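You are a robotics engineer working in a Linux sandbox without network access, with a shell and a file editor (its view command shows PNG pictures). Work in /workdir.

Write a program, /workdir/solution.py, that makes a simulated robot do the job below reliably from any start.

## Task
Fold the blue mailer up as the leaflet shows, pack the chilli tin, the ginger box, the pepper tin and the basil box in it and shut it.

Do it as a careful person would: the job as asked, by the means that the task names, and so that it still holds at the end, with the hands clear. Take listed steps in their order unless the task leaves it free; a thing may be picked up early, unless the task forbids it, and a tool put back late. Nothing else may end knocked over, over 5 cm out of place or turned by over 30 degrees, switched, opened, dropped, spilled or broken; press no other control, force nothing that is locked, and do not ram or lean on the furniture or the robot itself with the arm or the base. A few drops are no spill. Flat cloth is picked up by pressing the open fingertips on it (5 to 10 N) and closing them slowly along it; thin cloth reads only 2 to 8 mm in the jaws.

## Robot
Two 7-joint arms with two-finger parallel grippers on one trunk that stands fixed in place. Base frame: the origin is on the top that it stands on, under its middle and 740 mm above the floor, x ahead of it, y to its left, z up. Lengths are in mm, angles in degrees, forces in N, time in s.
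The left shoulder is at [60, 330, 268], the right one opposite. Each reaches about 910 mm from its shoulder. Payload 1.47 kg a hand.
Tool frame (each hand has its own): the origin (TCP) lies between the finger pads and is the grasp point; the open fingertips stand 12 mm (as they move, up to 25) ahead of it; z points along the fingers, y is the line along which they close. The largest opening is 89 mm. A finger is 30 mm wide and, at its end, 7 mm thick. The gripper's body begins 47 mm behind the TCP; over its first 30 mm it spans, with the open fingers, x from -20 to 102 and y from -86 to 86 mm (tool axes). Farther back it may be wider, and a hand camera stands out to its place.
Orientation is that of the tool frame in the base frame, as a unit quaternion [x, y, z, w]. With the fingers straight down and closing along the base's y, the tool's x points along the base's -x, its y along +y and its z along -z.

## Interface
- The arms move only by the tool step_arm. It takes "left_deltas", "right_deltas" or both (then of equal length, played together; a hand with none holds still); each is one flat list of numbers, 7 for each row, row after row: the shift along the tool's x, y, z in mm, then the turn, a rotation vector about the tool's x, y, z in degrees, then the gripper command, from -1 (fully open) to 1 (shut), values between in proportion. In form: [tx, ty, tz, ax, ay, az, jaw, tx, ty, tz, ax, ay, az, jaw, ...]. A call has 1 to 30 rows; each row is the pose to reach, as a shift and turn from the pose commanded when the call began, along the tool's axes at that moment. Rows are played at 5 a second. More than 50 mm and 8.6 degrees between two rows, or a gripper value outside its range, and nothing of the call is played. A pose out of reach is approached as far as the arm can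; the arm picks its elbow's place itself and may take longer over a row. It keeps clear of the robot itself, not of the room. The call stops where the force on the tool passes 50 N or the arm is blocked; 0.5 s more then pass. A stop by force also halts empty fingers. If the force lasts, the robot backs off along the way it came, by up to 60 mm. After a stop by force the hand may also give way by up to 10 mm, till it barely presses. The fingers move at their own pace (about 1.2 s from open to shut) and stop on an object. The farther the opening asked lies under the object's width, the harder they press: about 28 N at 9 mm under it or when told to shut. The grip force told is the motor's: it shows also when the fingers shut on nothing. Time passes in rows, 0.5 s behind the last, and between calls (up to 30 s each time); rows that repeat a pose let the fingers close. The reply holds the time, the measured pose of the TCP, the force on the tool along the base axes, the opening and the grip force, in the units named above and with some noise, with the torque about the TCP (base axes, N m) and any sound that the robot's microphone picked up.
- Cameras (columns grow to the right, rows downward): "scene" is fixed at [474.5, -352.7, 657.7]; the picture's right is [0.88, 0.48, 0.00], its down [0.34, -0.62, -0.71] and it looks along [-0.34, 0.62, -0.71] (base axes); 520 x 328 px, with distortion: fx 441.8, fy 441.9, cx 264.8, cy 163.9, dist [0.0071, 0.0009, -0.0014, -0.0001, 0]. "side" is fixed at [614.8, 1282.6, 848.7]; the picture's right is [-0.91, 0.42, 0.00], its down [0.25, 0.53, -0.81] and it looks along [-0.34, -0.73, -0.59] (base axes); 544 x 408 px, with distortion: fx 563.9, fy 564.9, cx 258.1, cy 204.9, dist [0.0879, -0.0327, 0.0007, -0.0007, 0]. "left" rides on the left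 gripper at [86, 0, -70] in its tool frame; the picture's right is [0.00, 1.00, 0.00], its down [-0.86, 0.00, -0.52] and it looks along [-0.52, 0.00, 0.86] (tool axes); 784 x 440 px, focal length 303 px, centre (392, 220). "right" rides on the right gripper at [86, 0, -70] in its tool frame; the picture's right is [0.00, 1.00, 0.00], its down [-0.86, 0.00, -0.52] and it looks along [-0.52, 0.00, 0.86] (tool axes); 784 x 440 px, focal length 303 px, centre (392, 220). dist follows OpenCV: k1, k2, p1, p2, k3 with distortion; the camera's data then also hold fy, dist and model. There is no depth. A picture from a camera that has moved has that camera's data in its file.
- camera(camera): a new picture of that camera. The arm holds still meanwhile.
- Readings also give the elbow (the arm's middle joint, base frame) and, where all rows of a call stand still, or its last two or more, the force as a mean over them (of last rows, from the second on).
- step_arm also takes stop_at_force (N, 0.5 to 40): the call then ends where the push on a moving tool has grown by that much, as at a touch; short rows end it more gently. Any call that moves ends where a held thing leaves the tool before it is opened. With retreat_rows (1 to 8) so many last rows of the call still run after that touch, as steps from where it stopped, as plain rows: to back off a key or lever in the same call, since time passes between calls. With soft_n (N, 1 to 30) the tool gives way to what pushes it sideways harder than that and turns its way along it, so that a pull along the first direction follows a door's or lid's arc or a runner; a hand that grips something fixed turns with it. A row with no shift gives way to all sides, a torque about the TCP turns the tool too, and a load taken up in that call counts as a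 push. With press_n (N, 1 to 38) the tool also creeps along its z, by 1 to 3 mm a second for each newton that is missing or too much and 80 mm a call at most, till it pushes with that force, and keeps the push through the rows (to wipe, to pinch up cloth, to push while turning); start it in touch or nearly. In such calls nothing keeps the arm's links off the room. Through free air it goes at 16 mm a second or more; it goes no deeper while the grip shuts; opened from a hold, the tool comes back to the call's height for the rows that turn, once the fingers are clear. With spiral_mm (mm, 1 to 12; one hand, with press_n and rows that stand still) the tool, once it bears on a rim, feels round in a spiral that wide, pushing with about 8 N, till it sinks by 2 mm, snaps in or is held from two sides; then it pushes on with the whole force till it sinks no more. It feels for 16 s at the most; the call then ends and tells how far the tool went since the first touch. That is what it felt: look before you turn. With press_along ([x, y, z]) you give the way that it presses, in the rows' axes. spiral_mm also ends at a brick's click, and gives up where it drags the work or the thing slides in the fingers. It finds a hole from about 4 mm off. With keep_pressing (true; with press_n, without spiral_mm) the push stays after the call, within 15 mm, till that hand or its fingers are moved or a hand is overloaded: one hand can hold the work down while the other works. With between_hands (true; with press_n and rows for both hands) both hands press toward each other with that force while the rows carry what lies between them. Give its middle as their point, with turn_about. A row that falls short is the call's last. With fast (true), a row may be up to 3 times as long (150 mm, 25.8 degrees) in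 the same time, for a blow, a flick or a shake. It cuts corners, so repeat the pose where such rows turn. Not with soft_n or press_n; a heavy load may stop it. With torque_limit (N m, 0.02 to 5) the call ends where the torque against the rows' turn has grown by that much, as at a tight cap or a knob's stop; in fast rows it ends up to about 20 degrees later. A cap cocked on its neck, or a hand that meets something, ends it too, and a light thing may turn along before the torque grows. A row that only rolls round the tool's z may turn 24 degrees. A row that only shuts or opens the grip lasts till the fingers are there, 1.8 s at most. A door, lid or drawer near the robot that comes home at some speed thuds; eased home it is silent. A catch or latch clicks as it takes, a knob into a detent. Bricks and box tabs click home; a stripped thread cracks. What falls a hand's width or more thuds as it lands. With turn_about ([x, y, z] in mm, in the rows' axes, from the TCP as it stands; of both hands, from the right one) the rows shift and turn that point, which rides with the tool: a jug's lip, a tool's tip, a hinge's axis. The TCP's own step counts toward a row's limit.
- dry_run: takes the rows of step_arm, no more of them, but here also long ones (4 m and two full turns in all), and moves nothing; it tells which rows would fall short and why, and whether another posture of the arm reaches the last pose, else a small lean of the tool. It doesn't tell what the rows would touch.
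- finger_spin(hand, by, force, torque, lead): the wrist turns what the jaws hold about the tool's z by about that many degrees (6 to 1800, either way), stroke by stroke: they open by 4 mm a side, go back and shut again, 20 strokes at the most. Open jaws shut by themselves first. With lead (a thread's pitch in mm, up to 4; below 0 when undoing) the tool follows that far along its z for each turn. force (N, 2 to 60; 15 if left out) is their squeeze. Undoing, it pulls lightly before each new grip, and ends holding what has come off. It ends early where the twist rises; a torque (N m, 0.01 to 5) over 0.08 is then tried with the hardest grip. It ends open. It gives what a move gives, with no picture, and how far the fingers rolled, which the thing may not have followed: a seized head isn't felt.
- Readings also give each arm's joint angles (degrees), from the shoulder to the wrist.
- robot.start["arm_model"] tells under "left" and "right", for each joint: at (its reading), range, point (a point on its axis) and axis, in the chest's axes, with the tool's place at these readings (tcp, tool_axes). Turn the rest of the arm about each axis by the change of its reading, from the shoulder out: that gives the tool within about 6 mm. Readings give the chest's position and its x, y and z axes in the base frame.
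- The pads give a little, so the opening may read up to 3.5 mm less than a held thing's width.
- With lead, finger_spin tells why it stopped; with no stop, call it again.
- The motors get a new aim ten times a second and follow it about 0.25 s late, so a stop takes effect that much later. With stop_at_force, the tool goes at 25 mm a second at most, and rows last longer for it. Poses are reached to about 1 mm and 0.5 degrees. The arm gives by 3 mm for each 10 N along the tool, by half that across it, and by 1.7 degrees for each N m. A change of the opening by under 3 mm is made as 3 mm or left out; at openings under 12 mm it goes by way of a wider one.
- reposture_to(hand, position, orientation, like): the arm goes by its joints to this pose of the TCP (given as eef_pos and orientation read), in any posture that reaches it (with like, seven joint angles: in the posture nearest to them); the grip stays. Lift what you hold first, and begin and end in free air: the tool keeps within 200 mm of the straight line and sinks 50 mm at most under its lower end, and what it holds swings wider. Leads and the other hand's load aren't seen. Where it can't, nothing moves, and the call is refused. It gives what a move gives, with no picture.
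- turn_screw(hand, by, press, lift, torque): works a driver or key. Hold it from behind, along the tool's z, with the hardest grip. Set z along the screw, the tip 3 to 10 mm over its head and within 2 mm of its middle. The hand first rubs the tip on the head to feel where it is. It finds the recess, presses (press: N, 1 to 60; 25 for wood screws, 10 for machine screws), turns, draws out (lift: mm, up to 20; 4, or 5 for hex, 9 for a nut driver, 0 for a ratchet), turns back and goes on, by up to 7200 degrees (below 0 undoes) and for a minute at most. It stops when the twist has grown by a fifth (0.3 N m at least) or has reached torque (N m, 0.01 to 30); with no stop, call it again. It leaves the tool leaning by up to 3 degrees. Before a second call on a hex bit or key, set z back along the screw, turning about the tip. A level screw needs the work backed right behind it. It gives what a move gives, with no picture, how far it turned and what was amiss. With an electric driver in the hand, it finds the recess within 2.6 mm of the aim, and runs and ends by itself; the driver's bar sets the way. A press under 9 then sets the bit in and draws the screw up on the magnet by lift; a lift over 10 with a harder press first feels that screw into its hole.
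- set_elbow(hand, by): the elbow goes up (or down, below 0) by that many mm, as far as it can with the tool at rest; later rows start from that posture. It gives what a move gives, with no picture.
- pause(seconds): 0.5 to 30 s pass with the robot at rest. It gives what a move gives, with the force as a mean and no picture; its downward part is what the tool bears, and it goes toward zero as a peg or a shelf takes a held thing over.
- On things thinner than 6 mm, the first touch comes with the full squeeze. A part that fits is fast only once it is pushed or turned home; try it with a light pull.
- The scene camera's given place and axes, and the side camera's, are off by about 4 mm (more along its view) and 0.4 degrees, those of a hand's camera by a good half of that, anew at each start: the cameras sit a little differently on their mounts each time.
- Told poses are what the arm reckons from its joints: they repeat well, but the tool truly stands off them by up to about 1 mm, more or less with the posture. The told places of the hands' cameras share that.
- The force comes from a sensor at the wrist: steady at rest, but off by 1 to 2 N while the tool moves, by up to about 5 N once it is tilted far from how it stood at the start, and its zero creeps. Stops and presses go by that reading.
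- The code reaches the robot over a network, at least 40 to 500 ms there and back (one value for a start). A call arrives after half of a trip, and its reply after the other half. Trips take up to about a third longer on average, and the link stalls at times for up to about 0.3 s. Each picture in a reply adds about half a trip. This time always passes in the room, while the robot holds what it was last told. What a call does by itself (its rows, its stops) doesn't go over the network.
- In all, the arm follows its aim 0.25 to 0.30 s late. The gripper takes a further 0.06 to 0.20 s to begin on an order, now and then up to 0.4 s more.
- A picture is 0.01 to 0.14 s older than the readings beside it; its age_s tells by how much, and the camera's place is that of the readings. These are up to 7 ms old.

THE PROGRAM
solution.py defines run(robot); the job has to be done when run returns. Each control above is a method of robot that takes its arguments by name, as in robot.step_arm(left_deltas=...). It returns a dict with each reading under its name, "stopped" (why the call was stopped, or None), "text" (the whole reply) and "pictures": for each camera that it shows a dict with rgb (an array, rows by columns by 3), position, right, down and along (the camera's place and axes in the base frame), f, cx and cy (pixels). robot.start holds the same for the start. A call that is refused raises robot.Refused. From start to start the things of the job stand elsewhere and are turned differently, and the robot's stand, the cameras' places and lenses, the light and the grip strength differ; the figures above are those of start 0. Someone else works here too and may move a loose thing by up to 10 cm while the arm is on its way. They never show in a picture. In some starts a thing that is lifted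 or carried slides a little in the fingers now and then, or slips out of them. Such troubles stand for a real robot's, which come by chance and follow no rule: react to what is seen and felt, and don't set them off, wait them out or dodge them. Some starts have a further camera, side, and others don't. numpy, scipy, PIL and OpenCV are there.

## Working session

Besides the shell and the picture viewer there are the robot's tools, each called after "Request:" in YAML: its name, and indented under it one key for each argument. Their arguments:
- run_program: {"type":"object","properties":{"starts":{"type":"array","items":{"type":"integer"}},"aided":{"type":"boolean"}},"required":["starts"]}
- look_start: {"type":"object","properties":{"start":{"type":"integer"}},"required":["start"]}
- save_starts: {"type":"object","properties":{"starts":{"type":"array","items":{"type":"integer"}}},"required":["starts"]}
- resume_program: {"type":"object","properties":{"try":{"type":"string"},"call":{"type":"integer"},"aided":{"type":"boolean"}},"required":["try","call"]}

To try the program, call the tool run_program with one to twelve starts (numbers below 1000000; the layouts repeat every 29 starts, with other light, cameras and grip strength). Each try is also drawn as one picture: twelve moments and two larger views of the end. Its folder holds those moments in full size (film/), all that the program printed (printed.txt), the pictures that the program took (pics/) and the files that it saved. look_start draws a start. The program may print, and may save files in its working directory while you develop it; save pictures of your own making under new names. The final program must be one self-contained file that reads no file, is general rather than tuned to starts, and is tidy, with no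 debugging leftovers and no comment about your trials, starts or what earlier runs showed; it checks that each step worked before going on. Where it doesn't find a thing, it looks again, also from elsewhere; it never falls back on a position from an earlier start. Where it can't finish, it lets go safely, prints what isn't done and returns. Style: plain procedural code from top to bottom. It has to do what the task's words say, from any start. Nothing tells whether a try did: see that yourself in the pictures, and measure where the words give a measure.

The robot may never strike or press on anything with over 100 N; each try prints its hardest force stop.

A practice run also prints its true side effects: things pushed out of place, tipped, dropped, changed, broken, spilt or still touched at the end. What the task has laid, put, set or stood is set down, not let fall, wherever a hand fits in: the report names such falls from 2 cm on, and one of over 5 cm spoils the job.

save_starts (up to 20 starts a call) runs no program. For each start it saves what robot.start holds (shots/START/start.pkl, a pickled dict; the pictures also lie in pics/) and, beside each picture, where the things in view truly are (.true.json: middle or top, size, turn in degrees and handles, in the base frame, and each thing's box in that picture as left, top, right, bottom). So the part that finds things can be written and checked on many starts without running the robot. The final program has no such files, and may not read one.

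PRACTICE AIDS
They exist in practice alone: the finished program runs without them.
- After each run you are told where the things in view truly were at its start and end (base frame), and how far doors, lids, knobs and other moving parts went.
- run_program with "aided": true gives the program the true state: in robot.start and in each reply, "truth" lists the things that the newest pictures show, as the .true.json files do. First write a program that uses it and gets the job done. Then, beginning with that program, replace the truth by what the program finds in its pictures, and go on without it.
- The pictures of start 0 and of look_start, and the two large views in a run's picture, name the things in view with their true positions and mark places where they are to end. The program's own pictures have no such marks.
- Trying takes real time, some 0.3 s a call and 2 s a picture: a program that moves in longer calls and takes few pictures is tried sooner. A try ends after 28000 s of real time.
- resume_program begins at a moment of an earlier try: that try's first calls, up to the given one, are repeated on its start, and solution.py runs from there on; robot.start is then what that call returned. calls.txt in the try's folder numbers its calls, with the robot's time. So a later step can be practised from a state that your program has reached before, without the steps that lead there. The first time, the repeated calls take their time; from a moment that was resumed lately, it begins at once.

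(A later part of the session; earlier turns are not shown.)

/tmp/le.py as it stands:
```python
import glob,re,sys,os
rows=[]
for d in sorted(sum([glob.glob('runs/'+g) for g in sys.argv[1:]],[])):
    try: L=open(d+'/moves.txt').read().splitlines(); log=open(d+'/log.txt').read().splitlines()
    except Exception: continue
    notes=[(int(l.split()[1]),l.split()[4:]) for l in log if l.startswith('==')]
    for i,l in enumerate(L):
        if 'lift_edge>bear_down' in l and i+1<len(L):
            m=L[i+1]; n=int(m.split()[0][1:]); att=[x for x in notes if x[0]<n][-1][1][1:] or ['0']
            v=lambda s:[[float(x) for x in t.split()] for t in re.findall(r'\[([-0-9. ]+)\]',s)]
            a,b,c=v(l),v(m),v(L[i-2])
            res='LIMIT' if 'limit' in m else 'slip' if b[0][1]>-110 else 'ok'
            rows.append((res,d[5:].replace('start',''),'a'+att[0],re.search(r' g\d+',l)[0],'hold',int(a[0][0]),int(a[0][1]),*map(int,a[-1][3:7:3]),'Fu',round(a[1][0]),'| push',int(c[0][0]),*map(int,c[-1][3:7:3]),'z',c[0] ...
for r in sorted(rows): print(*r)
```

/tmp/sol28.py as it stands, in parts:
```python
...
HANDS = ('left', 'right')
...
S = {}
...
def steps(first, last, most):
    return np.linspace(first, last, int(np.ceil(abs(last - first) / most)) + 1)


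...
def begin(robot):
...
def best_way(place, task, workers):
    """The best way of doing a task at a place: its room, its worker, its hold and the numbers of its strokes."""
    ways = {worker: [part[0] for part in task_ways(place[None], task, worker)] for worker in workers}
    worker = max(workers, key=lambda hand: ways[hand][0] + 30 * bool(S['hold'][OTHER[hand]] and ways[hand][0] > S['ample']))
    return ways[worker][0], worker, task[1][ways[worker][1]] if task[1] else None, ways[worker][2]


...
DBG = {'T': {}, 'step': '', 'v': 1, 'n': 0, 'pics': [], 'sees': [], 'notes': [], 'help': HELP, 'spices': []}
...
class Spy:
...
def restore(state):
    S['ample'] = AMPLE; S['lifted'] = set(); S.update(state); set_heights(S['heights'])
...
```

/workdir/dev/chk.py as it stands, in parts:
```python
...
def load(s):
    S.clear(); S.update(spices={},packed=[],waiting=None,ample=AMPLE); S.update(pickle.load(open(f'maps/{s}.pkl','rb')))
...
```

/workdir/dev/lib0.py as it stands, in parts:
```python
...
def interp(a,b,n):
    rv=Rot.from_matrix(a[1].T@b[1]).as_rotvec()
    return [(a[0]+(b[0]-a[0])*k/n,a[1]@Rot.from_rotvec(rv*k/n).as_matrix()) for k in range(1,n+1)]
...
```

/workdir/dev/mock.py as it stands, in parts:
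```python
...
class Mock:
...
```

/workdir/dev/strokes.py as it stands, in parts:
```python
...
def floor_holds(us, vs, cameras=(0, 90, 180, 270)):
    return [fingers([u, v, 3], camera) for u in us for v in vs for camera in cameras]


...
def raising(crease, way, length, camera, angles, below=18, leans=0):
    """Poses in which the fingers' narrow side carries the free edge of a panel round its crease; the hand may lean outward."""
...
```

Request:
run_program:
  starts: [878806,261033,305,266310]
  aided: true

```text
start 878806: the program ran to its end; ended at 322 s after 184 calls; force stops 2, the hardest at 50 N; side effects: none; picture: runs/083_start878806/film.png
truly, at the start (base frame, mm): blue mailer middle [230.0, 187.0, 2.0], turned 74.0 degrees; chilli tin middle [41.0, 538.0, 15.0], turned -74.0 degrees; blue mailer inside top [226.0, 188.0, 3.0], turned 74.0 degrees; ginger box middle [118.0, 561.0, 15.0], turned -74.0 degrees; pepper tin middle [195.0, 583.0, 15.0], turned -74.0 degrees; basil box middle [272.0, 605.0, 15.0], turned -74.0 degrees; green napkin middle [203.0, 836.0, 18.0], its own corners [[233.0, 820.0, 1.0], [243.0, 941.0, 10.0], [107.0, 831.0, 51.0], [133.0, 759.0, 1.0]], 30% lying open; blue checked towel middle [-77.0, 843.0, 16.0], its own corners [[58.0, 832.0, 1.0], [13.0, 906.0, 5.0], [-216.0, 831.0, 3.0], [-114.0, 706.0, 1.0]], 30% lying open; white parts tray middle [156.0, 572.0, 6.0], turned -74.0 degrees; blue mailer left front ear middle [283.0, 39.0, 2.0], turned to -0.0 degrees (shut 90.0, open 0.0); blue mailer front wall middle [319.0, 161.0, 2.0], turned to 0.0 degrees (shut 90.0, open 0.0); blue mailer left outer wall middle [193.0, 57.0, 2.0], turned to 0.0 degrees (shut 90.0, open 0.0); blue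 mailer left wall top middle [183.0, 24.0, 2.0], turned to 0.0 degrees (shut 90.0, open 0.0); blue mailer left inner wall middle [174.0, -9.0, 2.0], turned to 0.0 degrees (shut 90.0, open 0.0); blue mailer right front ear middle [354.0, 284.0, 2.0], turned to -0.0 degrees (shut 90.0, open 0.0); blue mailer left back ear middle [107.0, 90.0, 2.0], turned to 0.0 degrees (shut 90.0, open 0.0)
truly, at the end (base frame, mm): blue mailer middle [193.0, 203.0, 2.0], turned 93.0 degrees; chilli tin middle [41.0, 538.0, 15.0], turned -74.0 degrees; blue mailer inside top [189.0, 202.0, 3.0], turned 93.0 degrees; ginger box middle [118.0, 561.0, 15.0], turned -74.0 degrees; pepper tin middle [195.0, 583.0, 15.0], turned -74.0 degrees; basil box middle [272.0, 605.0, 15.0], turned -74.0 degrees; blue mailer front wall middle [260.0, 206.0, 32.0], turned to 79.4 degrees (shut 90.0, open 0.0); blue mailer back wall middle [100.0, 198.0, 2.0], turned to 0.0 degrees (shut 90.0, open 0.0); blue mailer left outer wall middle [200.0, 68.0, 2.0], turned to 0.0 degrees (shut 90.0, open 0.0); blue mailer left back ear middle [108.0, 70.0, 2.0], turned to 0.2 degrees (shut 90.0, open 0.0); blue mailer right front ear middle [253.0, 333.0, 31.0], turned to -0.7 degrees (shut 90.0, open 0.0); blue mailer left front ear middle [267.0, 79.0, 31.0], turned to -0.7 degrees (shut 90.0, open 0.0); blue mailer left wall top middle [202.0, 33.0, 2.0], turned to -0.0 degrees (shut 90.0, open 0.0); blue mailer lid middle [9.0, 193.0, 2.0], turned to -0.0 degrees (shut 90.0, open 0.0); blue mailer left inner wall middle [204.0, -1.0, 2.0], turned to -0.0 degrees (shut 90.0, open 0.0); blue mailer left lid wing middle [14.0, 77.0, 2.0], turned to 0.1 degrees (shut 90.0, open 0.0)
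truly, parts that move: blue mailer left front ear turns from 90 (shut) to 0 (open) degrees: -0 at the start, -11.8 to -0 on the way, -0.7 at the end; blue mailer front wall turns from 90 (shut) to 0 (open) degrees: 0 at the start, 0 to 140.5 on the way, 79.4 at the end; blue mailer left outer wall turns from 90 (shut) to 0 (open) degrees: 0 at the start, 0 to 0.1 on the way, 0 at the end; blue mailer left wall top turns from 90 (shut) to 0 (open) degrees: 0 at the start, 0 to 0 on the way, -0 at the end; blue mailer left inner wall turns from 90 (shut) to 0 (open) degrees: 0 at the start, 0 to 0 on the way, -0 at the end; blue mailer right front ear turns from 90 (shut) to 0 (open) degrees: -0 at the start, -11.8 to -0 on the way, -0.7 at the end; blue mailer left back ear turns from 90 (shut) to 0 (open) degrees: 0 at the start, 0 to 0.2 on the way, 0.2 at the end; blue mailer right outer wall turns from 90 (shut) to 0 (open) degrees: 0 at the start, 0 to 0.3 on the way, 0.1 at the end

start 261033: the program ran to its end; ended at 152 s after 101 calls; force stops 0; side effects: none; picture: runs/083_start261033/film.png
truly, at the start (base frame, mm): blue mailer middle [200.0, 175.0, 2.0], turned 76.0 degrees; chilli tin middle [85.0, 550.0, 15.0], turned -73.0 degrees; blue mailer inside top [196.0, 176.0, 3.0], turned 76.0 degrees; ginger box middle [162.0, 573.0, 15.0], turned -73.0 degrees; pepper tin middle [238.0, 596.0, 15.0], turned -73.0 degrees; basil box middle [315.0, 619.0, 15.0], turned -73.0 degrees; green napkin middle [203.0, 836.0, 18.0], its own corners [[233.0, 820.0, 1.0], [243.0, 941.0, 10.0], [107.0, 831.0, 51.0], [133.0, 759.0, 1.0]], 30% lying open; blue checked towel middle [-77.0, 843.0, 16.0], its own corners [[58.0, 832.0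, 1.0], [13.0, 906.0, 5.0], [-216.0, 831.0, 3.0], [-114.0, 706.0, 1.0]], 30% lying open; blue mailer front wall middle [290.0, 153.0, 2.0], turned to 0.0 degrees (shut 90.0, open 0.0); blue mailer left front ear middle [259.0, 29.0, 2.0], turned to -0.0 degrees (shut 90.0, open 0.0); white parts tray middle [200.0, 585.0, 6.0], turned -73.0 degrees; blue mailer right front ear middle [319.0, 277.0, 2.0], turned to -0.0 degrees (shut 90.0, open 0.0); blue mailer left outer wall middle [168.0, 44.0, 2.0], turned to 0.0 degrees (shut 90.0, open 0.0); blue mailer left wall top middle [160.0, 10.0, 2.0], turned to 0.0 degrees (shut 90.0, open 0.0); blue mailer left inner wall middle [152.0, -24.0, 2.0], turned to 0.0 degrees (shut 90.0, open 0.0); blue mailer right outer wall middle [232.0, 306.0, 2.0], turned to 0.0 degrees (shut 90.0, open 0.0)
truly, at the end (base frame, mm): blue mailer middle [196.0, 176.0, 2.0], turned 81.0 degrees; chilli tin middle [85.0, 550.0, 15.0], turned -73.0 degrees; blue mailer inside top [192.0, 176.0, 3.0], turned 81.0 degrees; ginger box middle [162.0, 573.0, 15.0], turned -73.0 degrees; pepper tin middle [238.0, 596.0, 15.0], turned -73.0 degrees; basil box middle [315.0, 619.0, 15.0], turned -73.0 degrees; blue mailer back wall middle [104.0, 190.0, 2.0], turned to 0.0 degrees (shut 90.0, open 0.0); blue mailer front wall middle [263.0, 165.0, 32.0], turned to 77.5 degrees (shut 90.0, open 0.0); blue mailer left back ear middle [85.0, 64.0, 2.0], turned to 0.1 degrees (shut 90.0, open 0.0); blue mailer left outer wall middle [174.0, 42.0, 2.0], turned to 0.1 degrees (shut 90.0, open 0.0); blue mailer right front ear middle [284.0, 290.0, 31.0], turned to -0.8 degrees (shut 90.0, open 0.0); blue mailer left wall top middle [169.0, 8.0,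 2.0], turned to -0.0 degrees (shut 90.0, open 0.0); blue mailer left front ear middle [243.0, 39.0, 31.0], turned to -0.8 degrees (shut 90.0, open 0.0); blue mailer lid middle [14.0, 205.0, 2.0], turned to -0.0 degrees (shut 90.0, open 0.0); blue mailer left lid wing middle [-6.0, 91.0, 2.0], turned to 0.0 degrees (shut 90.0, open 0.0); blue mailer left inner wall middle [163.0, -26.0, 2.0], turned to -0.0 degrees (shut 90.0, open 0.0)
truly, parts that move: blue mailer front wall turns from 90 (shut) to 0 (open) degrees: 0 at the start, 0 to 139.7 on the way, 77.5 at the end; blue mailer left front ear turns from 90 (shut) to 0 (open) degrees: -0 at the start, -10.1 to -0 on the way, -0.8 at the end; blue mailer right front ear turns from 90 (shut) to 0 (open) degrees: -0 at the start, -10.1 to -0 on the way, -0.8 at the end; blue mailer left outer wall turns from 90 (shut) to 0 (open) degrees: 0 at the start, 0 to 0.1 on the way, 0.1 at the end; blue mailer left wall top turns from 90 (shut) to 0 (open) degrees: 0 at the start, 0 to 0 on the way, -0 at the end; blue mailer left inner wall turns from 90 (shut) to 0 (open) degrees: 0 at the start, 0 to 0 on the way, -0 at the end; blue mailer right outer wall turns from 90 (shut) to 0 (open) degrees: 0 at the start, 0 to 0.5 on the way, 0.1 at the end; blue mailer right wall top turns from 90 (shut) to 0 (open) degrees: 0 at the start, 0 to 0 on the way, -0 at the end

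start 305: the program ran to its end; ended at 335 s after 175 calls; force stops 1, the hardest at 50 N; side effects: none; picture: runs/083_start305/film.png
truly, at the start (base frame, mm): blue mailer middle [226.0, -252.0, 2.0], turned 83.0 degrees; chilli tin middle [42.0, 168.0, 15.0], turned -91.0 degrees; blue mailer inside top [222.0, -252.0, 3.0], turned 83.0 degrees; ginger box middle [122.0, 167.0, 15.0], turned -91.0 degrees; pepper tin middle [202.0, 165.0, 15.0], turned -91.0 degrees; basil box middle [282.0, 164.0, 15.0], turned -91.0 degrees; blue mailer front wall middle [318.0, -264.0, 2.0], turned to 0.0 degrees (shut 90.0, open 0.0); blue mailer right front ear middle [333.0, -137.0, 2.0], turned to -0.0 degrees (shut 90.0, open 0.0); blue mailer right outer wall middle [243.0, -118.0, 2.0], turned to 0.0 degrees (shut 90.0, open 0.0); blue mailer left front ear middle [301.0, -390.0, 2.0], turned to -0.0 degrees (shut 90.0, open 0.0); blue mailer right wall top middle [247.0, -84.0, 2.0], turned to 0.0 degrees (shut 90.0, open 0.0); blue mailer right inner wall middle [252.0, -50.0, 2.0], turned to 0.0 degrees (shut 90.0, open 0.0); blue mailer left outer wall middle [209.0, -386.0, 2.0], turned to 0.0 degrees (shut 90.0, open 0.0); blue mailer back wall middle [133.0, -240.0, 2.0], turned to -0.0 degrees (shut 90.0, open 0.0); white parts tray middle [162.0, 166.0, 6.0], turned -91.0 degrees; blue mailer right back ear middle [151.0, -114.0, 2.0], turned to 0.0 degrees (shut 90.0, open 0.0)
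truly, at the end (base frame, mm): blue mailer middle [187.0, -150.0, 2.0], turned 97.0 degrees; chilli tin middle [42.0, 168.0, 15.0], turned -91.0 degrees; blue mailer inside top [183.0, -150.0, 3.0], turned 97.0 degrees; ginger box middle [122.0, 167.0, 15.0], turned -91.0 degrees; pepper tin middle [202.0, 165.0, 15.0], turned -91.0 degrees; basil box middle [282.0, 164.0, 15.0], turned -91.0 degrees; blue mailer back wall middle [95.0, -161.0, 2.0], turned to 0.0 degrees (shut 90.0, open 0.0); blue mailer front wall middle [254.0, -141.0, 32.0], turned to 79.5 degrees (shut 90.0, open 0.0); blue mailer right back ear middle [80.0, -35.0, 2.0], turned to 0.1 degrees (shut 90.0, open 0.0); blue mailer right outer wall middle [170.0, -16.0, 2.0], turned to 0.1 degrees (shut 90.0, open 0.0); blue mailer left front ear middle [270.0, -268.0, 31.0], turned to -0.6 degrees (shut 90.0, open 0.0); blue mailer right wall top middle [166.0, 19.0, 2.0], turned to -0.0 degrees (shut 90.0, open 0.0); blue mailer right front ear middle [238.0, -15.0, 31.0], turned to -0.6 degrees (shut 90.0, open 0.0); blue mailer lid middle [4.0, -173.0, 2.0], turned to -0.0 degrees (shut 90.0, open 0.0); blue mailer right lid wing middle [-11.0, -59.0, 2.0], turned to 0.0 degrees (shut 90.0, open 0.0); blue mailer right inner wall middle [161.0, 53.0, 2.0], turned to -0.0 degrees (shut 90.0, open 0.0)
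truly, parts that move: blue mailer front wall turns from 90 (shut) to 0 (open) degrees: 0 at the start, 0 to 140.9 on the way, 79.5 at the end; blue mailer right front ear turns from 90 (shut) to 0 (open) degrees: -0 at the start, -12.6 to -0 on the way, -0.6 at the end; blue mailer right outer wall turns from 90 (shut) to 0 (open) degrees: 0 at the start, 0 to 0.1 on the way, 0.1 at the end; blue mailer left front ear turns from 90 (shut) to 0 (open) degrees: -0 at the start, -12.6 to 0.1 on the way, -0.6 at the end; blue mailer right wall top turns from 90 (shut) to 0 (open) degrees: 0 at the start, 0 to 0 on the way, -0 at the end; blue mailer right inner wall turns from 90 (shut) to 0 (open) degrees: 0 at the start, 0 to 0 on the way, -0 at the end; blue mailer left outer wall turns from 90 (shut) to 0 (open) degrees: 0 at the start, 0 to 0.4 on the way, 0 at the end; blue mailer back wall turns from 90 (shut) to 0 (open) degrees: -0 at the start, -0 to 0.1 on the way, 0 at the end

start 266310: the program ran to its end; ended at 162 s after 105 calls; force stops 0; side effects: none; picture: runs/083_start266310/film.png
truly, at the start (base frame, mm): blue mailer middle [258.0, 160.0, 2.0], turned 91.0 degrees; chilli tin middle [232.0, 535.0, 15.0], turned 63.0 degrees; blue mailer inside top [254.0, 160.0, 3.0], turned 91.0 degrees; ginger box middle [161.0, 572.0, 15.0], turned 63.0 degrees; pepper tin middle [89.0, 608.0, 15.0], turned 63.0 degrees; basil box middle [18.0, 644.0, 15.0], turned 63.0 degrees; blue mailer left front ear middle [351.0, 33.0, 2.0], turned to -0.0 degrees (shut 90.0, open 0.0); blue mailer front wall middle [351.0, 161.0, 2.0], turned to 0.0 degrees (shut 90.0, open 0.0); blue mailer left outer wall middle [260.0, 25.0,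 2.0], turned to 0.0 degrees (shut 90.0, open 0.0); blue mailer left wall top middle [260.0, -10.0, 2.0], turned to 0.0 degrees (shut 90.0, open 0.0); blue mailer left inner wall middle [260.0, -44.0, 2.0], turned to 0.0 degrees (shut 90.0, open 0.0); blue mailer right front ear middle [349.0, 288.0, 2.0], turned to -0.0 degrees (shut 90.0, open 0.0); green napkin middle [203.0, 836.0, 18.0], its own corners [[233.0, 820.0, 1.0], [243.0, 941.0, 10.0], [107.0, 831.0, 51.0], [133.0, 759.0, 1.0]], 30% lying open; white parts tray middle [125.0, 590.0, 6.0], turned 63.0 degrees; blue checked towel middle [-76.0, 843.0, 16.0], its own corners [[58.0, 832.0, 1.0], [13.0, 906.0, 5.0], [-216.0, 831.0, 3.0], [-114.0, 706.0, 1.0]], 30% lying open; blue mailer left back ear middle [168.0, 31.0, 2.0], turned to 0.0 degrees (shut 90.0, open 0.0)
truly, at the end (base frame, mm): blue mailer middle [255.0, 161.0, 2.0], turned 94.0 degrees; chilli tin middle [232.0, 535.0, 15.0], turned 63.0 degrees; blue mailer inside top [251.0, 161.0, 3.0], turned 94.0 degrees; ginger box middle [161.0, 572.0, 15.0], turned 63.0 degrees; pepper tin middle [89.0, 608.0, 15.0], turned 63.0 degrees; basil box middle [18.0, 644.0, 15.0], turned 63.0 degrees; blue mailer back wall middle [162.0, 155.0, 2.0], turned to 0.0 degrees (shut 90.0, open 0.0); blue mailer front wall middle [323.0, 166.0, 32.0], turned to 78.0 degrees (shut 90.0, open 0.0); blue mailer left back ear middle [172.0, 28.0, 2.0], turned to 0.1 degrees (shut 90.0, open 0.0); blue mailer left outer wall middle [264.0, 27.0, 2.0], turned to 0.1 degrees (shut 90.0, open 0.0); blue mailer right front ear middle [315.0, 293.0, 31.0], turned to -0.9 degrees (shut 90.0, open 0.0); blue mailer left wall top middle [266.0, -8.0, 2.0], turned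 to -0.0 degrees (shut 90.0, open 0.0); blue mailer left front ear middle [332.0, 39.0, 31.0], turned to -0.9 degrees (shut 90.0, open 0.0); blue mailer lid middle [71.0, 150.0, 2.0], turned to -0.0 degrees (shut 90.0, open 0.0); blue mailer left lid wing middle [78.0, 34.0, 2.0], turned to 0.0 degrees (shut 90.0, open 0.0); blue mailer left inner wall middle [268.0, -42.0, 2.0], turned to -0.0 degrees (shut 90.0, open 0.0)
truly, parts that move: blue mailer left front ear turns from 90 (shut) to 0 (open) degrees: -0 at the start, -11.6 to -0 on the way, -0.9 at the end; blue mailer front wall turns from 90 (shut) to 0 (open) degrees: 0 at the start, 0 to 140.4 on the way, 78 at the end; blue mailer left outer wall turns from 90 (shut) to 0 (open) degrees: 0 at the start, 0 to 0.1 on the way, 0.1 at the end; blue mailer left wall top turns from 90 (shut) to 0 (open) degrees: 0 at the start, 0 to 0 on the way, -0 at the end; blue mailer left inner wall turns from 90 (shut) to 0 (open) degrees: 0 at the start, 0 to 0 on the way, -0 at the end; blue mailer right front ear turns from 90 (shut) to 0 (open) degrees: -0 at the start, -11.6 to -0 on the way, -0.9 at the end; blue mailer left back ear turns from 90 (shut) to 0 (open) degrees: 0 at the start, 0 to 0.1 on the way, 0.1 at the end; blue mailer right outer wall turns from 90 (shut) to 0 (open) degrees: 0 at the start, 0 to 0.2 on the way, 0.1 at the end
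```

```bash
cd /workdir; python /tmp/le.py '083_*'; grep -h -A1 -B2 "lift_edge>bear" runs/083_*/moves.txt | cut -c1-130 | grep -v "lean_on\|bear_down"
```

```text
LIMIT 083_305 a2  g14 hold 43 45 133 1 Fu 1 | push -29 157 22 z 0.6 end -128 18 0
LIMIT 083_878806 a0  g15 hold -42 44 121 -4 Fu -2 | push 28 161 16 z 0.0 end -129 16 1
LIMIT 083_878806 a2  g15 hold -43 40 122 -100 Fu -1 | push 28 164 19 z 0.2 end -136 2 0
ok 083_261033 a1  g16 hold -43 44 127 1 Fu 0 | push 28 160 17 z -0.5 end -121 40 -10
ok 083_266310 a1  g19 hold -43 43 129 -20 Fu -2 | push 27 152 26 z -1.0 end -120 39 -8
ok 083_305 a3  g14 hold 43 44 134 0 Fu 1 | push -28 160 24 z -0.3 end -120 42 -12
ok 083_878806 a3  g15 hold -43 39 123 -103 Fu -4 | push 27 166 21 z 0.2 end -116 41 -8
slip 083_261033 a0  g16 hold -43 44 127 4 Fu -2 | push 28 159 16 z 0.3 end -68 36 0
slip 083_266310 a0  g19 hold -42 42 128 -19 Fu -1 | push 28 151 24 z -0.7 end -88 37 0
slip 083_305 a0  g14 hold 44 44 132 8 Fu 1 | push -29 154 17 z -0.5 end -63 37 0
slip 083_305 a1  g14 hold 44 43 133 5 Fu 2 | push -28 155 19 z -0.2 end -72 37 0
slip 083_878806 a1  g14 hold -43 39 122 -97 Fu -1 | push 28 163 19 z 0.1 end -77 37 0
  #51 t=82 l lift_edge tip [  28.6 -139.3    0.3] F [ 2.5 -8.2  0.1] oF [-3.1 -0.2 21.8] op 0.0 g16   [  6  -1  23 159   0  20  16
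  #54 t=90 l lift_edge tip [ 31.4 -67.9  36.3] F [ 0.2 -0.1  0.2] oF [-2.8  7.6 22.9] op 0.0 g18   [ 16 -24  22 171  16  32   9]
--
  #82 t=126 l lift_edge tip [  28.4 -139.7   -0.5] F [ 1.2 -6.7  0.4] oF [-3.5 -0.  21.4] op 0.0 g16   [ 12  -1  16 160   1  20  1
  #85 t=134 l lift_edge tip [  29.3 -120.9   40. ] F [  3.  -10.    3.4] oF [-2.4  6.4 24. ] op 0.0 g16   [ 15 -15  16 163   8  30
--
  #49 t=88 l lift_edge tip [  28.6 -140.6   -0.7] F [ 1.6 -7.7  0.2] oF [-2.4  1.8 23.3] op 0.0 g19   [ 19   5   3 151  -1  22  24
  #52 t=96 l lift_edge tip [ 30.1 -87.6  37. ] F [-0.1 -0.2 -0.1] oF [-1.8  7.8 24.4] op 0.0 g16   [ 21  -9   5 159   1  30  25]
--
  #86 t=136 l lift_edge tip [  27.9 -140.9   -1. ] F [ 0.2 -6.1  0.9] oF [-1.8  1.8 21.4] op 0.0 g19   [ 17   4   4 152  -1  22  2
  #89 t=144 l lift_edge tip [  28.7 -120.    39.2] F [ 1.4 -8.5  3. ] oF [-1.9  6.5 22.4] op 0.0 g19   [ 18  -6   5 155   0  30  2
--
  #66 t=137 r lift_edge tip [ -29.  -139.2   -0.5] F [-2.5 -7.3  0.3] oF [ 3.   0.8 22.3] op 0.0 g14   [ 33   3   2 154   0  22  1
  #69 t=146 r lift_edge tip [-31.5 -63.   37. ] F [-0.3 -0.1 -0.3] oF [ 2.2  7.  22.7] op 0.0 g15   [ 35 -18   5 167   3  31  18]
--
  #96 t=191 r lift_edge tip [ -28.1 -139.4   -0.2] F [-3.  -7.2  0.2] oF [ 4.1 -0.  23. ] op 0.0 g14   [ 33   2   1 155   0  21  1
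  #99 t=201 r lift_edge tip [-31.2 -71.7  36.9] F [-0.1  0.   0. ] oF [ 1.4  7.2 22.9] op 0.0 g15   [ 35 -17   4 167   2  30  21]
--
  #126 t=246 r lift_edge tip [ -29.  -139.8    0.6] F [-3.2 -8.8  0.2] oF [ 3.6  0.7 22.4] op 0.0 g15   [ 33   0   0 157   0  21  
  #129 t=253 r lift_edge tip [ -34.6 -128.1   18.3] F [-0.5  0.1  0. ] oF [0.1 0.5 0.4] op 0.0 g15 stopped in row 15 (left hand): 
--
  #156 t=299 r lift_edge tip [ -28.3 -139.7   -0.3] F [-2.6 -7.4  0. ] oF [ 3.3 -0.  21.5] op 0.0 g14   [ 32  -1   0 160   0  20  
  #159 t=308 r lift_edge tip [ -31.3 -120.1   41.7] F [ -4.8 -12.    5.2] oF [ 2.1  8.  22.5] op 0.0 g14   [ 32 -14   1 163   0  2
--
  #65 t=121 l lift_edge tip [  28.  -139.7    0. ] F [ 2.4 -8.3  0.3] oF [-3.8  0.8 22.6] op 0.0 g15   [ 23  -2  -1 161  -1  20  1
  #68 t=128 l lift_edge tip [  32.4 -129.2   15.7] F [-0.2  0.6  0.2] oF [ 0.2 -0.1  0. ] op 0.0 g15 stopped in row 14 (right hand
--
  #96 t=172 l lift_edge tip [  28.2 -139.2    0.1] F [ 2.4 -8.1  0.4] oF [-4.3  0.9 22.7] op 0.0 g15   [ 22  -4  -1 163  -1  19  1
  #99 t=181 l lift_edge tip [ 31.  -77.1  37.1] F [-0.   0.2  0.4] oF [-1.9  6.5 23.2] op 0.0 g16   [ 24 -27   0 173   0  33  21]
--
  #134 t=236 l lift_edge tip [  28.  -140.     0.2] F [  2.9 -10.    0.5] oF [-5.6  0.6 23.4] op 0.0 g15   [ 21  -5  -1 164   0  1
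  #137 t=242 l lift_edge tip [  31.8 -135.8    1.9] F [0.1 0.4 0.2] oF [-0.2 -0.4  1. ] op 0.0 g16 stopped in row 6 (right hand): 
--
  #165 t=288 l lift_edge tip [  27.8 -140.1    0.2] F [ 2.5 -7.5  0.6] oF [-4.2  1.2 23.1] op 0.0 g15   [ 20  -6  -1 166  -1  19  
  #168 t=297 l lift_edge tip [  29.9 -116.2   41.1] F [-0.5 -8.4  4.2] oF [-2.6  6.9 22.8] op 0.0 g15   [ 20 -22   0 170   0  31  
```

```bash
cd /workdir && python /tmp/le.py '07[5-9]_*' '080*' | awk '{print $1,$2,$3,$4,"hold",$6,$7,"push",$14,"j7",$16,"end",$20,$21}'; sed -n 20,66p dev/plan.py; sed -n 451,470p dev/ops.py
```

```text
LIMIT 080_261033 a0 g16 hold -43 44 push 28 j7 16 end -137 1
LIMIT 080_305 a0 g14 hold 44 44 push -28 j7 17 end -136 2
LIMIT 080_878806 a2 g15 hold -43 44 push 28 j7 19 end -136 1
ok 077_203 a0 g22 hold -43 42 push 28 j7 20 end -121 44
ok 077_211 a0 g15 hold -43 44 push 28 j7 15 end -117 44
ok 077_219 a0 g22 hold -44 43 push 28 j7 35 end -122 43
ok 077_223 a0 g22 hold 44 44 push 27 j7 83 end -127 37
ok 077_224 a0 g18 hold 1 43 push -28 j7 56 end -123 41
ok 077_229 a1 g22 hold -44 43 push 27 j7 19 end -121 43
ok 077_28 a1 g22 hold -43 39 push 27 j7 17 end -121 42
ok 077_7 a0 g22 hold -45 43 push 28 j7 80 end -119 45
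ok 078_214 a0 g15 hold -1 44 push 29 j7 55 end -122 41
ok 078_219 a0 g22 hold -43 42 push 28 j7 28 end -123 43
ok 078_266310 a1 g19 hold -44 43 push 28 j7 25 end -122 42
ok 078_305 a1 g14 hold 43 44 push -28 j7 20 end -121 42
ok 078_317 a0 g22 hold -45 43 push 27 j7 86 end -120 40
ok 078_40404 a0 g22 hold -45 43 push -28 j7 66 end -122 44
ok 078_500001 a0 g22 hold -44 39 push 29 j7 89 end -121 42
ok 078_731245 a0 g22 hold -44 43 push 27 j7 36 end -122 42
ok 078_90417 a0 g22 hold 44 43 push -28 j7 33 end -123 43
ok 078_999983 a2 g22 hold -43 43 push 27 j7 38 end -119 44
ok 079_229 a0 g22 hold -45 39 push 27 j7 83 end -124 40
ok 079_266310 a1 g19 hold -43 43 push 28 j7 25 end -124 39
ok 079_999983 a0 g22 hold -43 43 push 28 j7 39 end -123 40
ok 080_119220 a0 g22 hold -43 43 push 28 j7 27 end -121 42
ok 080_2255 a0 g22 hold -43 43 push 28 j7 47 end -126 39
ok 080_261033 a1 g16 hold -43 44 push 28 j7 16 end -122 41
ok 080_305 a1 g14 hold 43 43 push -28 j7 19 end -123 40
ok 080_318 a0 g22 hold -45 43 push -27 j7 -159 end -129 34
ok 080_35804 a0 g18 hold -45 43 push 28 j7 80 end -122 41
ok 080_449509 a0 g22 hold 0 43 push -28 j7 56 end -122 40
ok 080_602535 a0 g18 hold -44 43 push 28 j7 59 end -122 40
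ok 080_783017 a0 g17 hold -45 39 push 28 j7 92 end -122 40
ok 080_878806 a3 g15 hold -44 44 push 28 j7 20 end -121 42
ok 080_90417 a0 g22 hold 44 43 push -28 j7 32 end -123 41
ok 080_9671 a0 g22 hold -44 43 push -27 j7 54 end -122 43
slip 077_216 a0 g22 hold -44 43 push 28 j7 26 end -106 38
slip 077_229 a0 g22 hold -44 43 push 28 j7 18 end -68 38
slip 077_28 a0 g22 hold -44 43 push 28 j7 16 end -68 37
slip 078_266310 a0 g19 hold -43 43 push 28 j7 24 end -68 37
slip 078_305 a0 g14 hold 43 44 push -28 j7 19 end -65 38
slip 078_999983 a0 g22 hold -43 43 push 28 j7 39 end -66 38
slip 078_999983 a1 g22 hold -44 43 push 27 j7 36 end -72 38
slip 079_266310 a0 g20 hold -43 43 push 28 j7 24 end -74 37
slip 080_878806 a0 g15 hold -42 43 push 28 j7 15 end -59 37
slip 080_878806 a1 g15 hold -43 44 push 28 j7 18 end -67 37

def from_feet(points):
    """How far points lie from the stand's pole and the arms' bases. Flat card slides under these."""
    return np.min([np.hypot(points[..., 0] - foot[0], points[..., 1] - foot[1]) for foot in (POLE_BALLS[0], *S['shoulder'].values())], 0) - 70


def task_ways(places, task, worker):
    """For each place: the room that the best way of doing a task leaves, and the numbers of its hold and its strokes."""
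    (jobs, holds, rising), count = task, len(places)
    samples = [stroke[k] for job in jobs for stroke in job for k in np.linspace(0, len(stroke) - 1, 6).round().astype(int)]
    balls, room, roll = arm_room(worker, *poses_at(places, samples))
    room = room.reshape(count, -1, 6).min(2) - 200 * (abs(np.diff(roll.reshape(count, -1, 6))).max(2) > 180)
    points = mailer_points(S['angles'], ['floor'] + rising)
    panels, lid_berth = points_at(places, points), 16 * (points[:, 1] > 130)
    rooms = [room[:, :, None], mapped('table', points_at(places, FLOOR_CORNERS)).min(1)[:, None, None] + 12,
             np.minimum(3 * (from_feet(panels) - lid_berth), mapped('clear', panels)).min(1)[:, None, None] + 12]
    if holds:
        poses = poses_at(places, holds)
        held, held_room, _ = arm_room(OTHER[worker], *poses)
        held_room = np.minimum(held_room, over_table(poses[0]) - 20)
        held[..., len(HAND_BALLS), 3] += 15  # The arms give each other's wrists a wide berth.
        apart, hopeful = np.zeros(room.shape + (len(holds),)), np.minimum(room.max(1), held_room.max(1)) > -20
        apart[hopeful] = gap(balls[hopeful, :, None], held[hopeful, None]).reshape(-1, room.shape[1], 6, len(holds)).min(2)
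        rooms += [apart, held_room[:, None]]
    cost = sum(np.exp(-np.clip(part, -300, 300) / 8) for part in rooms)
    costs = np.split(cost, np.cumsum([len(job) for job in jobs])[:-1], 1)
    change = [0.2 * (distance(aimed(OTHER[worker]), pose) > 16) for pose in holds] or 0
    hold = (np.mean([part.min(1) for part in costs], 0) + change).argmin(1)
    costs = [part[np.arange(count), :, hold] for part in costs]
    return -8 * np.log(np.max([part.min(1) for part in costs], 0)), hold, np.array([part.argmin(1) for part in costs]).T


def best_way(place, task, workers):
    """The best way of doing a task at a place: its room, its worker, its hold and the numbers of its strokes."""
    ways = {worker: [part[0] for part in task_ways(place[None], task, worker)] for worker in workers}
    worker = max(workers, key=lambda hand: ways[hand][0] + 30 * bool(S['hold'][OTHER[hand]] and ways[hand][0] > S['ample']))
    return ways[worker][0], worker, task[1][ways[worker][1]] if task[1] else None, ways[worker][2]


def shortfall(places, task, workers):
    """For each place, what the lack of room for a task counts, in steps of the mailer's way."""
    room = np.max([task_ways(places, task, worker)[0] for worker in workers], 0)
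    return np.interp(room, [-300, -12, 0, S['ample'], S['ample'] + 10], [3000, 500, 150, 12, 0])


def crowding(places):
    """For each place: what the mailer's nearness to other things counts, and how many of its points meet one or tip it off the table."""


def prepare(*tasks, workers=HANDS):
    """Bring the mailer to where the first task, and if possible the others, can be done. Returns its worker, hold and strokes' numbers."""
    flat = S['angles']['front'] < 30
    for _ in range(8):
        room, worker, hold, choice = best_way(S['place'], tasks[0], workers)
        legs = room < S['ample'] and S['angles']['back'] + S['angles']['lid'] < 102 and (plan_pushes(tasks[0]) if flat else plan_carry(tasks, workers))
        if not legs:
            break
        for hand, grip, places in legs:
            miss = S['place'] - places[0]
            if np.linalg.norm([miss[0], miss[1], 3 * wrap(miss[2])]) < 15:
                (push if flat else carry)(hand, grip, places + miss)
    print('   plan', round(room), worker, hold and (hold[0], round(heading(hold[1][:, 0]))), choice)  # DEV
    require(room > -12 and not legs, 'the arms have no room at the mailer')
    return worker, hold, choice
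```

```bash
cd /workdir && cp dev_bak11/ops.py dev/ && cat dd.sh; cat dev/dry.py; sed -n 1,83p dev/dbg.py | head -60; grep -h "plan " runs/083_*/log.txt | head; grep -n "AMPLE" dev/core.py; grep -n "'front'" dev/core.py
```

```text
# dd.sh NAME...: dry runs, two at a time, trouble only
export OMP_NUM_THREADS=1 OPENBLAS_NUM_THREADS=1
echo $@ | tr ' ' '\n' | xargs -P2 -I{} sh -c 'python dev/dry.py {} > /tmp/dry_{}.txt 2>&1'
for n in $@; do tr -s ' ' < /tmp/dry_$n.txt | awk '/^==/{step=$5} /^ plan/&&$2<8{printf "%s:%s ",step,$2} /BADROUTE/{printf "[%s %s %s] ",step,substr($2,10),$3} /bring/{printf "bring(%s,%s) ",$3,$4} /^####|^end|FAILED|^[a-z ]+: |Error|hemmed/{printf "%s; ",$0} END{print ""}'; done
"""The whole job on a kinematic stand-in, with a saved map."""
exec(open('dev/chk.py').read())
from mock import Mock
def fake_survey(attempt):
    for h in HANDS: rise(h,335); swing(h,lookouts(h,0)[-1])
fake_survey.__name__='survey'; survey=fake_survey
def see(expected={},**k): S['angles']=dict(S['angles'],**expected); DBG['see']=DBG.get('see',0)+1
def pictures(names): return []
def require(c,t):
    if not c and any(w in str(t) for w in ('room','way','reach')): raise Failed(t)
def find_spice(v,name,spots,top): t=T[name]; return LAST.get(name,np.array([*t['centre'][:2],t['yaw'],26])),1
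LAST={}
plain_out=bring_out
def bring_out(n): plain_out(n); LAST[n]=S['spices'][n]
def audit_spice(*a): pass
plain_go=go
def go(hand,pose,again=True):
    r=route(hand,S["aim"][hand],pose,600)[0] if distance(S['aim'][hand],pose)>22 else 0
    if r<-12:
        f=f'/tmp/bad_{s}_{DBG["n"]}'; print('   BADROUTE',f,round(r)); pickle.dump((dict(small(),**{k:S[k] for k in ('heights','table','reply')}),hand,pose),open(f+'.pkl','wb'))
        cv2.imwrite(f+'.png',np.hstack([plan_view([S['place']],dict(S['aim'],**{hand:p})) for p in (S['aim'][hand],pose)]))
    plain_go(hand,pose,again)
for s in sys.argv[1:]:
    if os.path.exists(f'maps/{s}.pkl') and '_' in s: st=pickle.load(open(f'maps/{s}.pkl','rb')); s=int(s.split('start')[1])%29
    elif '_' in s:
        D=pickle.load(open(f'runs/{s}/dbg.pkl','rb')); s=int(s.split('start')[1])%29; st=dict(D['map'],place=[n for n in D['notes'] if n[1]!='survey'][0][3]['place'])
    else: s=int(s); st={k:v for k,v in pickle.load(open(f'maps/{s}.pkl','rb')).items() if k in('place','table','heights')}
    print('########',s); LAST.clear(); T=tr.truth(s); DBG['f']=open('/tmp/moves.txt','w'); DBG['see']=DBG['n']=0; DBG['k']=-1
    begin(Spy(Mock(s))); S['spices']={n:find_spice(0,n,0,0)[0] for n in SPICES}; restore(st)
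    try: main()
    except Failed as e: print('FAILED',e)
    print('end',DBG['n'],DBG['see'],round(S['reply']['time_s']))


# ---------------------------------------------------------------- dev only
import contextlib, traceback, pickle, time, base64, zlib, copy, sys
np.set_printoptions(precision=1, suppress=True, linewidth=220, legacy='1.25')
TN = {'front wall': 'front', 'back wall': 'back', 'lid': 'lid', 'tuck flap': 'flap'}
for _d in ('left', 'right'):
    TN.update({_d + ' front ear': _d + ' front ear', _d + ' back ear': _d + ' back ear', _d + ' lid wing': _d + ' wing',
               _d + ' outer wall': _d + ' outer', _d + ' wall top': _d + ' top', _d + ' inner wall': _d + ' inner'})
DBG = {'T': {}, 'step': '', 'v': 1, 'n': 0, 'pics': [], 'sees': [], 'notes': [], 'help': HELP, 'spices': []}
def short(n): return ''.join(w[0] for w in n.split()) if ' ' in n else n
def small(): return copy.deepcopy({k: v for k, v in S.items() if k not in ('robot', 'reply', 'clear', 'table', 'wood', 'heights')})
class Spy:
    def __init__(self, robot): self.r = robot; self.start = robot.start; self.Refused = robot.Refused
    def __getattr__(self, name):
        def call(**kw):
            DBG['n'] += 1
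            r = getattr(self.r, name)(**kw)
            if name == 'camera':
                t = r.get('truth') or []
                if isinstance(t, dict): t = t.get('things', [])
                for a in t: DBG['T'][a['name']] = a
                DBG['pics'].append((kw['camera'], {k: v for k, v in r['pictures'][kw['camera']].items() if k != 'rgb'}, {k: v for k, v in S['reply'].items() if k[:4] in ('left', 'righ')}, DBG['n']))
                return r
            DBG['T'] = {}
            snd = [l for l in r.get('text', '').splitlines() if any(w in l for w in ('sound', 'heard', 'click', 'thud'))]
            loud = snd or (r['stopped'] and 'as was asked' not in r['stopped'] and 'held thing' not in r['stopped'])
            f = sys._getframe(1); who = []
            while f and f.f_code.co_name not in ('do', 'run'): who.insert(0, f.f_code.co_name); f = f.f_back
            for h in HANDS:
                if h + '_deltas' in kw or kw.get('hand') == h:
                    R = Rotation.from_quat(r[h + '_orientation']).as_matrix(); pl = S.get('place', (0, 0, 0)); Y = turn(UP, pl[2])
                    line = ' '.join(map(str, (f"  #{DBG['n']} t={r['time_s']:.0f} {h[0]} {'>'.join(w for w in who[1:] if w not in ('move','follow','hurry'))} tip", to_mailer(pl, r[h + '_eef_pos'] + R[:, 2] * tip_length(r[h + '_opening'])), 'F', np.array(r[h + '_contact_force']) @ Y,
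                          'oF', np.array(r[OTHER[h] + '_contact_force']) @ Y, 'op', r[h + '_opening'], r[h + '_grip_force'] > 2 and 'g%.0f' % r[h + '_grip_force'] or '', (r['stopped'] or '').split(';')[0].replace('the force on the tool changed by as much as was asked', 'force'), snd or '')))
                    print(line, np.int32(r[h + '_joint angles']), file=DBG['f'])
                    if loud: print(line)
            return r
        return call
def audit(views, expected, place, angles, sure):
    T = DBG['T']; m = T.get('blue mailer'); A = {TN[n[12:]]: t['now'] for n, t in T.items() if 'now' in t}
    DBG['sees'].append(dict(pics=list(range(len(DBG['pics']) - len(views), len(DBG['pics']))), S=small(), expected=expected, truth=T, n=DBG['n'], step=DBG['step'], got=(place, dict(angles), sure)))
    err = np.r_[place[:2] - m['centre'][:2], wrap(place[2] - m['yaw'])] if m else np.zeros(3)
    bad = abs(err).max() > 4.5 or any(abs(angles[n] - A.get(n, angles[n])) > 7 for n in expected if 'top' not in n and 'inner' not in n)
    print(f"## {DBG['n']} see{len(DBG['sees'])-1} t={S['reply']['time_s']:.0f}", place, err if m else '', *DBG.get('q', ()), '' if sure else 'UNSURE', 'BAD' if bad else '', m and m['tilt'] > 1 and f"tilt {m['tilt']}" or '',
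          ' '.join(f'{short(n)}={angles[n]:.0f}' + (f'/{A[n]:.0f}' if n in A else '') for n in PANELS if n in expected or abs(A.get(n, angles[n]) - angles[n]) >= (15 if 'top' in n or 'inner' in n else 5)))
    if DBG['help'] and m and (bad or not sure):
        return place - err, dict(dict(S['angles'], **expected), **A), True
    return place, angles, sure
def audit_spice(name, place, clarity):
    t = DBG['T'].get(name); DBG['spices'].append((len(DBG['pics']) - 1, name, place, t))
    print(f"## {DBG['n']} pic{len(DBG['pics'])-1}", name, place, round(clarity, 2), t and (np.r_[place[:2] - t['centre'][:2], wrap(2 * (place[2] - t['yaw'])) / 2], t['centre'][2], t['tilt']) or '', 'in box', to_mailer(S['place'], place[:3] * [1, 1, 0])[:2], round(wrap(2 * (place[2] - S['place'][2])) / 2))
def note(step, attempt, details):
    DBG['step'] = step; DBG['notes'].append((DBG['n'], step, attempt, small(), DBG['k']))
    print(f"== {DBG['n']} t={S['reply']['time_s']:.0f} cpu={time.process_time():.0f}", step, attempt or '', *[d for d in details if not isinstance(d, tuple)])
def keep_survey(views):
    DBG['map'] = {k: np.int16(S[k]) for k in ('heights', 'table')}; DBG['wood'] = S['wood']
    audit(views[-10:], {}, S['place'], S['angles'], True); print('  ', {n[:3]: p[:2].astype(int).tolist() for n, p in S['spices'].items()})
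def restore(state):
    S['ample'] = AMPLE; S['lifted'] = set(); S.update(state); set_heights(S['heights'])
plain_do = do
   plan 17 left (array([-45.,  44.,  28.]), 0) [3]
   plan 20 left (array([-45.,  44.,  28.]), 0) [3]
   plan 11 left (array([-45.,  44.,  28.]), 0) [3]
   plan 20 left (array([-45.,  44.,  28.]), 0) [3]
   plan 16 right (array([45., 44., 28.]), 180) [1]
   plan 19 right (array([45., 44., 28.]), 180) [1]
   plan 21 right (array([45., 44., 28.]), 180) [1]
   plan 28 right (array([45., 44., 28.]), 180) [1]
   plan 15 left (array([-45.,  44.,  28.]), 0) [3]
   plan 16 left (array([-45.,  40.,  28.]), 90) [3]
230:             spices={}, lifted=set(), waiting=None, clicks=0, ample=AMPLE, clear=np.full((1, 1, 1), 999.0), table=np.full((1, 1, 1), 999.0),
115:    'front': ('floor', (0, -61.5), (0, -1), [(-100, -61.5), (-100, -124), (-10.5, -124), (-7.4, -116.6), (0, -113.5),
127:            ('front ear', 'front', [(u, -v) for u, v in EAR[::-1]]),
```

```bash
cd /workdir && export OMP_NUM_THREADS=1 OPENBLAS_NUM_THREADS=1 && grep -n "^AMPLE" dev/*.py; ls maps | head -80 | tr '\n' ' '; cat > dev/y1.py <<'E'
exec(open('dev/chk.py').read())
from mock import Mock
import glob
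def variant(pu, hus, vs=44):
    angles = np.r_[0, steps(18, 146, 6)]
    strokes = [raising((u, -61.5), (0, -1), np.interp(angles, [0, 18, 66, 120], [62.5, 58.5, 62.5, 69]), camera, angles,
                       leans=np.interp(angles, [30, 130], [0, 26])) for u in pu for camera in (90, 270)]
    return [strokes], floor_holds(hus, (vs,), (0, 180)) + floor_holds(hus, (vs-4,), (90,)), ['front', 'left front ear', 'right front ear']
done=set()
for r in sorted(glob.glob('runs/07[5-9]_*')+glob.glob('runs/08*'))[::-1]:
    s=int(r.split('start')[1])%29
    if s in done: continue
    try:
        D=pickle.load(open(f'{r}/dbg.pkl','rb')); st=dict(D['map'],place=[n for n in D['notes'] if n[1]=='raise_front'][0][3]['place'])
    except Exception as e: continue
    done.add(s); DBG['f']=open('/tmp/moves.txt','w')
    begin(Spy(Mock(s))); restore(st)
    R=lambda t: round(best_way(S['place'],t,HANDS)[0])
    print(s, S['place'], 'now',R(variant((-28,28),(-45,0,45))), '20/45',R(variant((-20,20),(-45,0,45))),'20/25',R(variant((-20,20),(-25,0,25))),'28/0',R(variant((-28,28),(0,))),'20/0',R(variant((-20,20),(0,))),
      'inline',max(R(variant((q*28,),(q*45,q*20,0,-q*12))) for q in (-1,1)), 'far', R(variant((-22,22),(-45,0,45),100)),R(variant((-22,22),(-30,0,30),100)))
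E
python dev/y1.py
```

```text
dev/plan.py:8:AMPLE, REGRIP, PUSH = 12, 14, 25
0.pkl 066_start7.pkl 066_start8.pkl 067_start1.pkl 067_start11.pkl 067_start15.pkl 067_start20.pkl 067_start24.pkl 067_start27.pkl 067_start28.pkl 067_start3.pkl 067_start4.pkl 067_start6.pkl 11.pkl 147.pkl 15.pkl 20.pkl 21.pkl 24.pkl 26.pkl 27.pkl 28.pkl 19 [230.7 187.6  74. ] now 7 20/45 4 20/25 -10 28/0 -22 20/0 -24 inline -15 far -6 -15
15 [ 225.2 -251.7   82.7] now 2 20/45 1 20/25 -7 28/0 -18 20/0 -20 inline -12 far -19 -30
3 [256.8 159.3  90.6] now 10 20/45 10 20/25 6 28/0 -3 20/0 -6 inline 5 far 12 12
4 [198.8 174.4  76.3] now 17 20/45 14 20/25 0 28/0 -13 20/0 -15 inline -5 far -3 -16
14 [301.  233.9  88.9] now 4 20/45 0 20/25 -9 28/0 -20 20/0 -20 inline -3 far 22 19
24 [ 229.4 -154.8   79.4] now 36 20/45 35 20/25 27 28/0 16 20/0 13 inline 22 far 40 41
17 [219.9 117.9  55. ] now 0 20/45 0 20/25 -5 28/0 -14 20/0 -14 inline -1 far 11 6
2 [296.   36.7 116.8] now 39 20/45 36 20/25 30 28/0 23 20/0 21 inline 28 far 52 52
9 [194.1 136.3 118. ] now 22 20/45 21 20/25 19 28/0 22 20/0 19 inline 22 far 17 28
18 [282.6 145.2  76.1] now 1 20/45 1 20/25 0 28/0 -3 20/0 -3 inline 1 far 3 2
28 [ 148.7 -128.8  -75.5] now -167 20/45 -167 20/25 -167 28/0 -167 20/0 -167 inline -167 far -167 -167
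22 [249.6 152.5 123.2] now 29 20/45 30 20/25 27 28/0 21 20/0 20 inline 24 far 35 35
1 [277.5 184.5  96.2] now 5 20/45 4 20/25 2 28/0 -6 20/0 -8 inline -1 far 5 5
5 [229.8 146.2 107.7] now 15 20/45 5 20/25 5 28/0 12 20/0 4 inline 13 far 5 5
26 [256.8 195.5  84. ] now 9 20/45 6 20/25 -5 28/0 -17 20/0 -20 inline -10 far 16 9
10 [259.7 200.3 110.1] now -9 20/45 -9 20/25 -9 28/0 -10 20/0 -10 inline -9 far -9 -9
12 [277.2 185.8  76.6] now -6 20/45 -6 20/25 -10 28/0 -19 20/0 -19 inline -6 far 1 0
7 [311.3 228.2  95. ] now 8 20/45 6 20/25 -1 28/0 -7 20/0 -7 inline 2 far 15 14
27 [ 496.9 -297.1  111.7] now -49 20/45 -52 20/25 -22 28/0 -46 20/0 -46 inline -34 far -27 -28
11 [ 111.3 -208.6  -46.1] now -188 20/45 -188 20/25 -188 28/0 -188 20/0 -188 inline -188 far -188 -188
16 [286.  195.5 115.4] now 10 20/45 10 20/25 9 28/0 7 20/0 6 inline 9 far 10 10
21 [167.1 130.4 109.7] now 20 20/45 18 20/25 18 28/0 20 20/0 18 inline 20 far 14 18
20 [ 153.4 -122.6   12.1] now -47 20/45 -53 20/25 -66 28/0 -75 20/0 -81 inline -45 far -54 -63
13 [245.8 150.5  90. ] now 29 20/45 27 20/25 15 28/0 2 20/0 -2 inline 10 far 34 33
8 [214.4 188.8  80.6] now 16 20/45 13 20/25 -1 28/0 -14 20/0 -16 inline -6 far -3 -15
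0 [214.5 170.1  56.4] now -5 20/45 -8 20/25 -21 28/0 -30 20/0 -32 inline -25 far -27 -33
```

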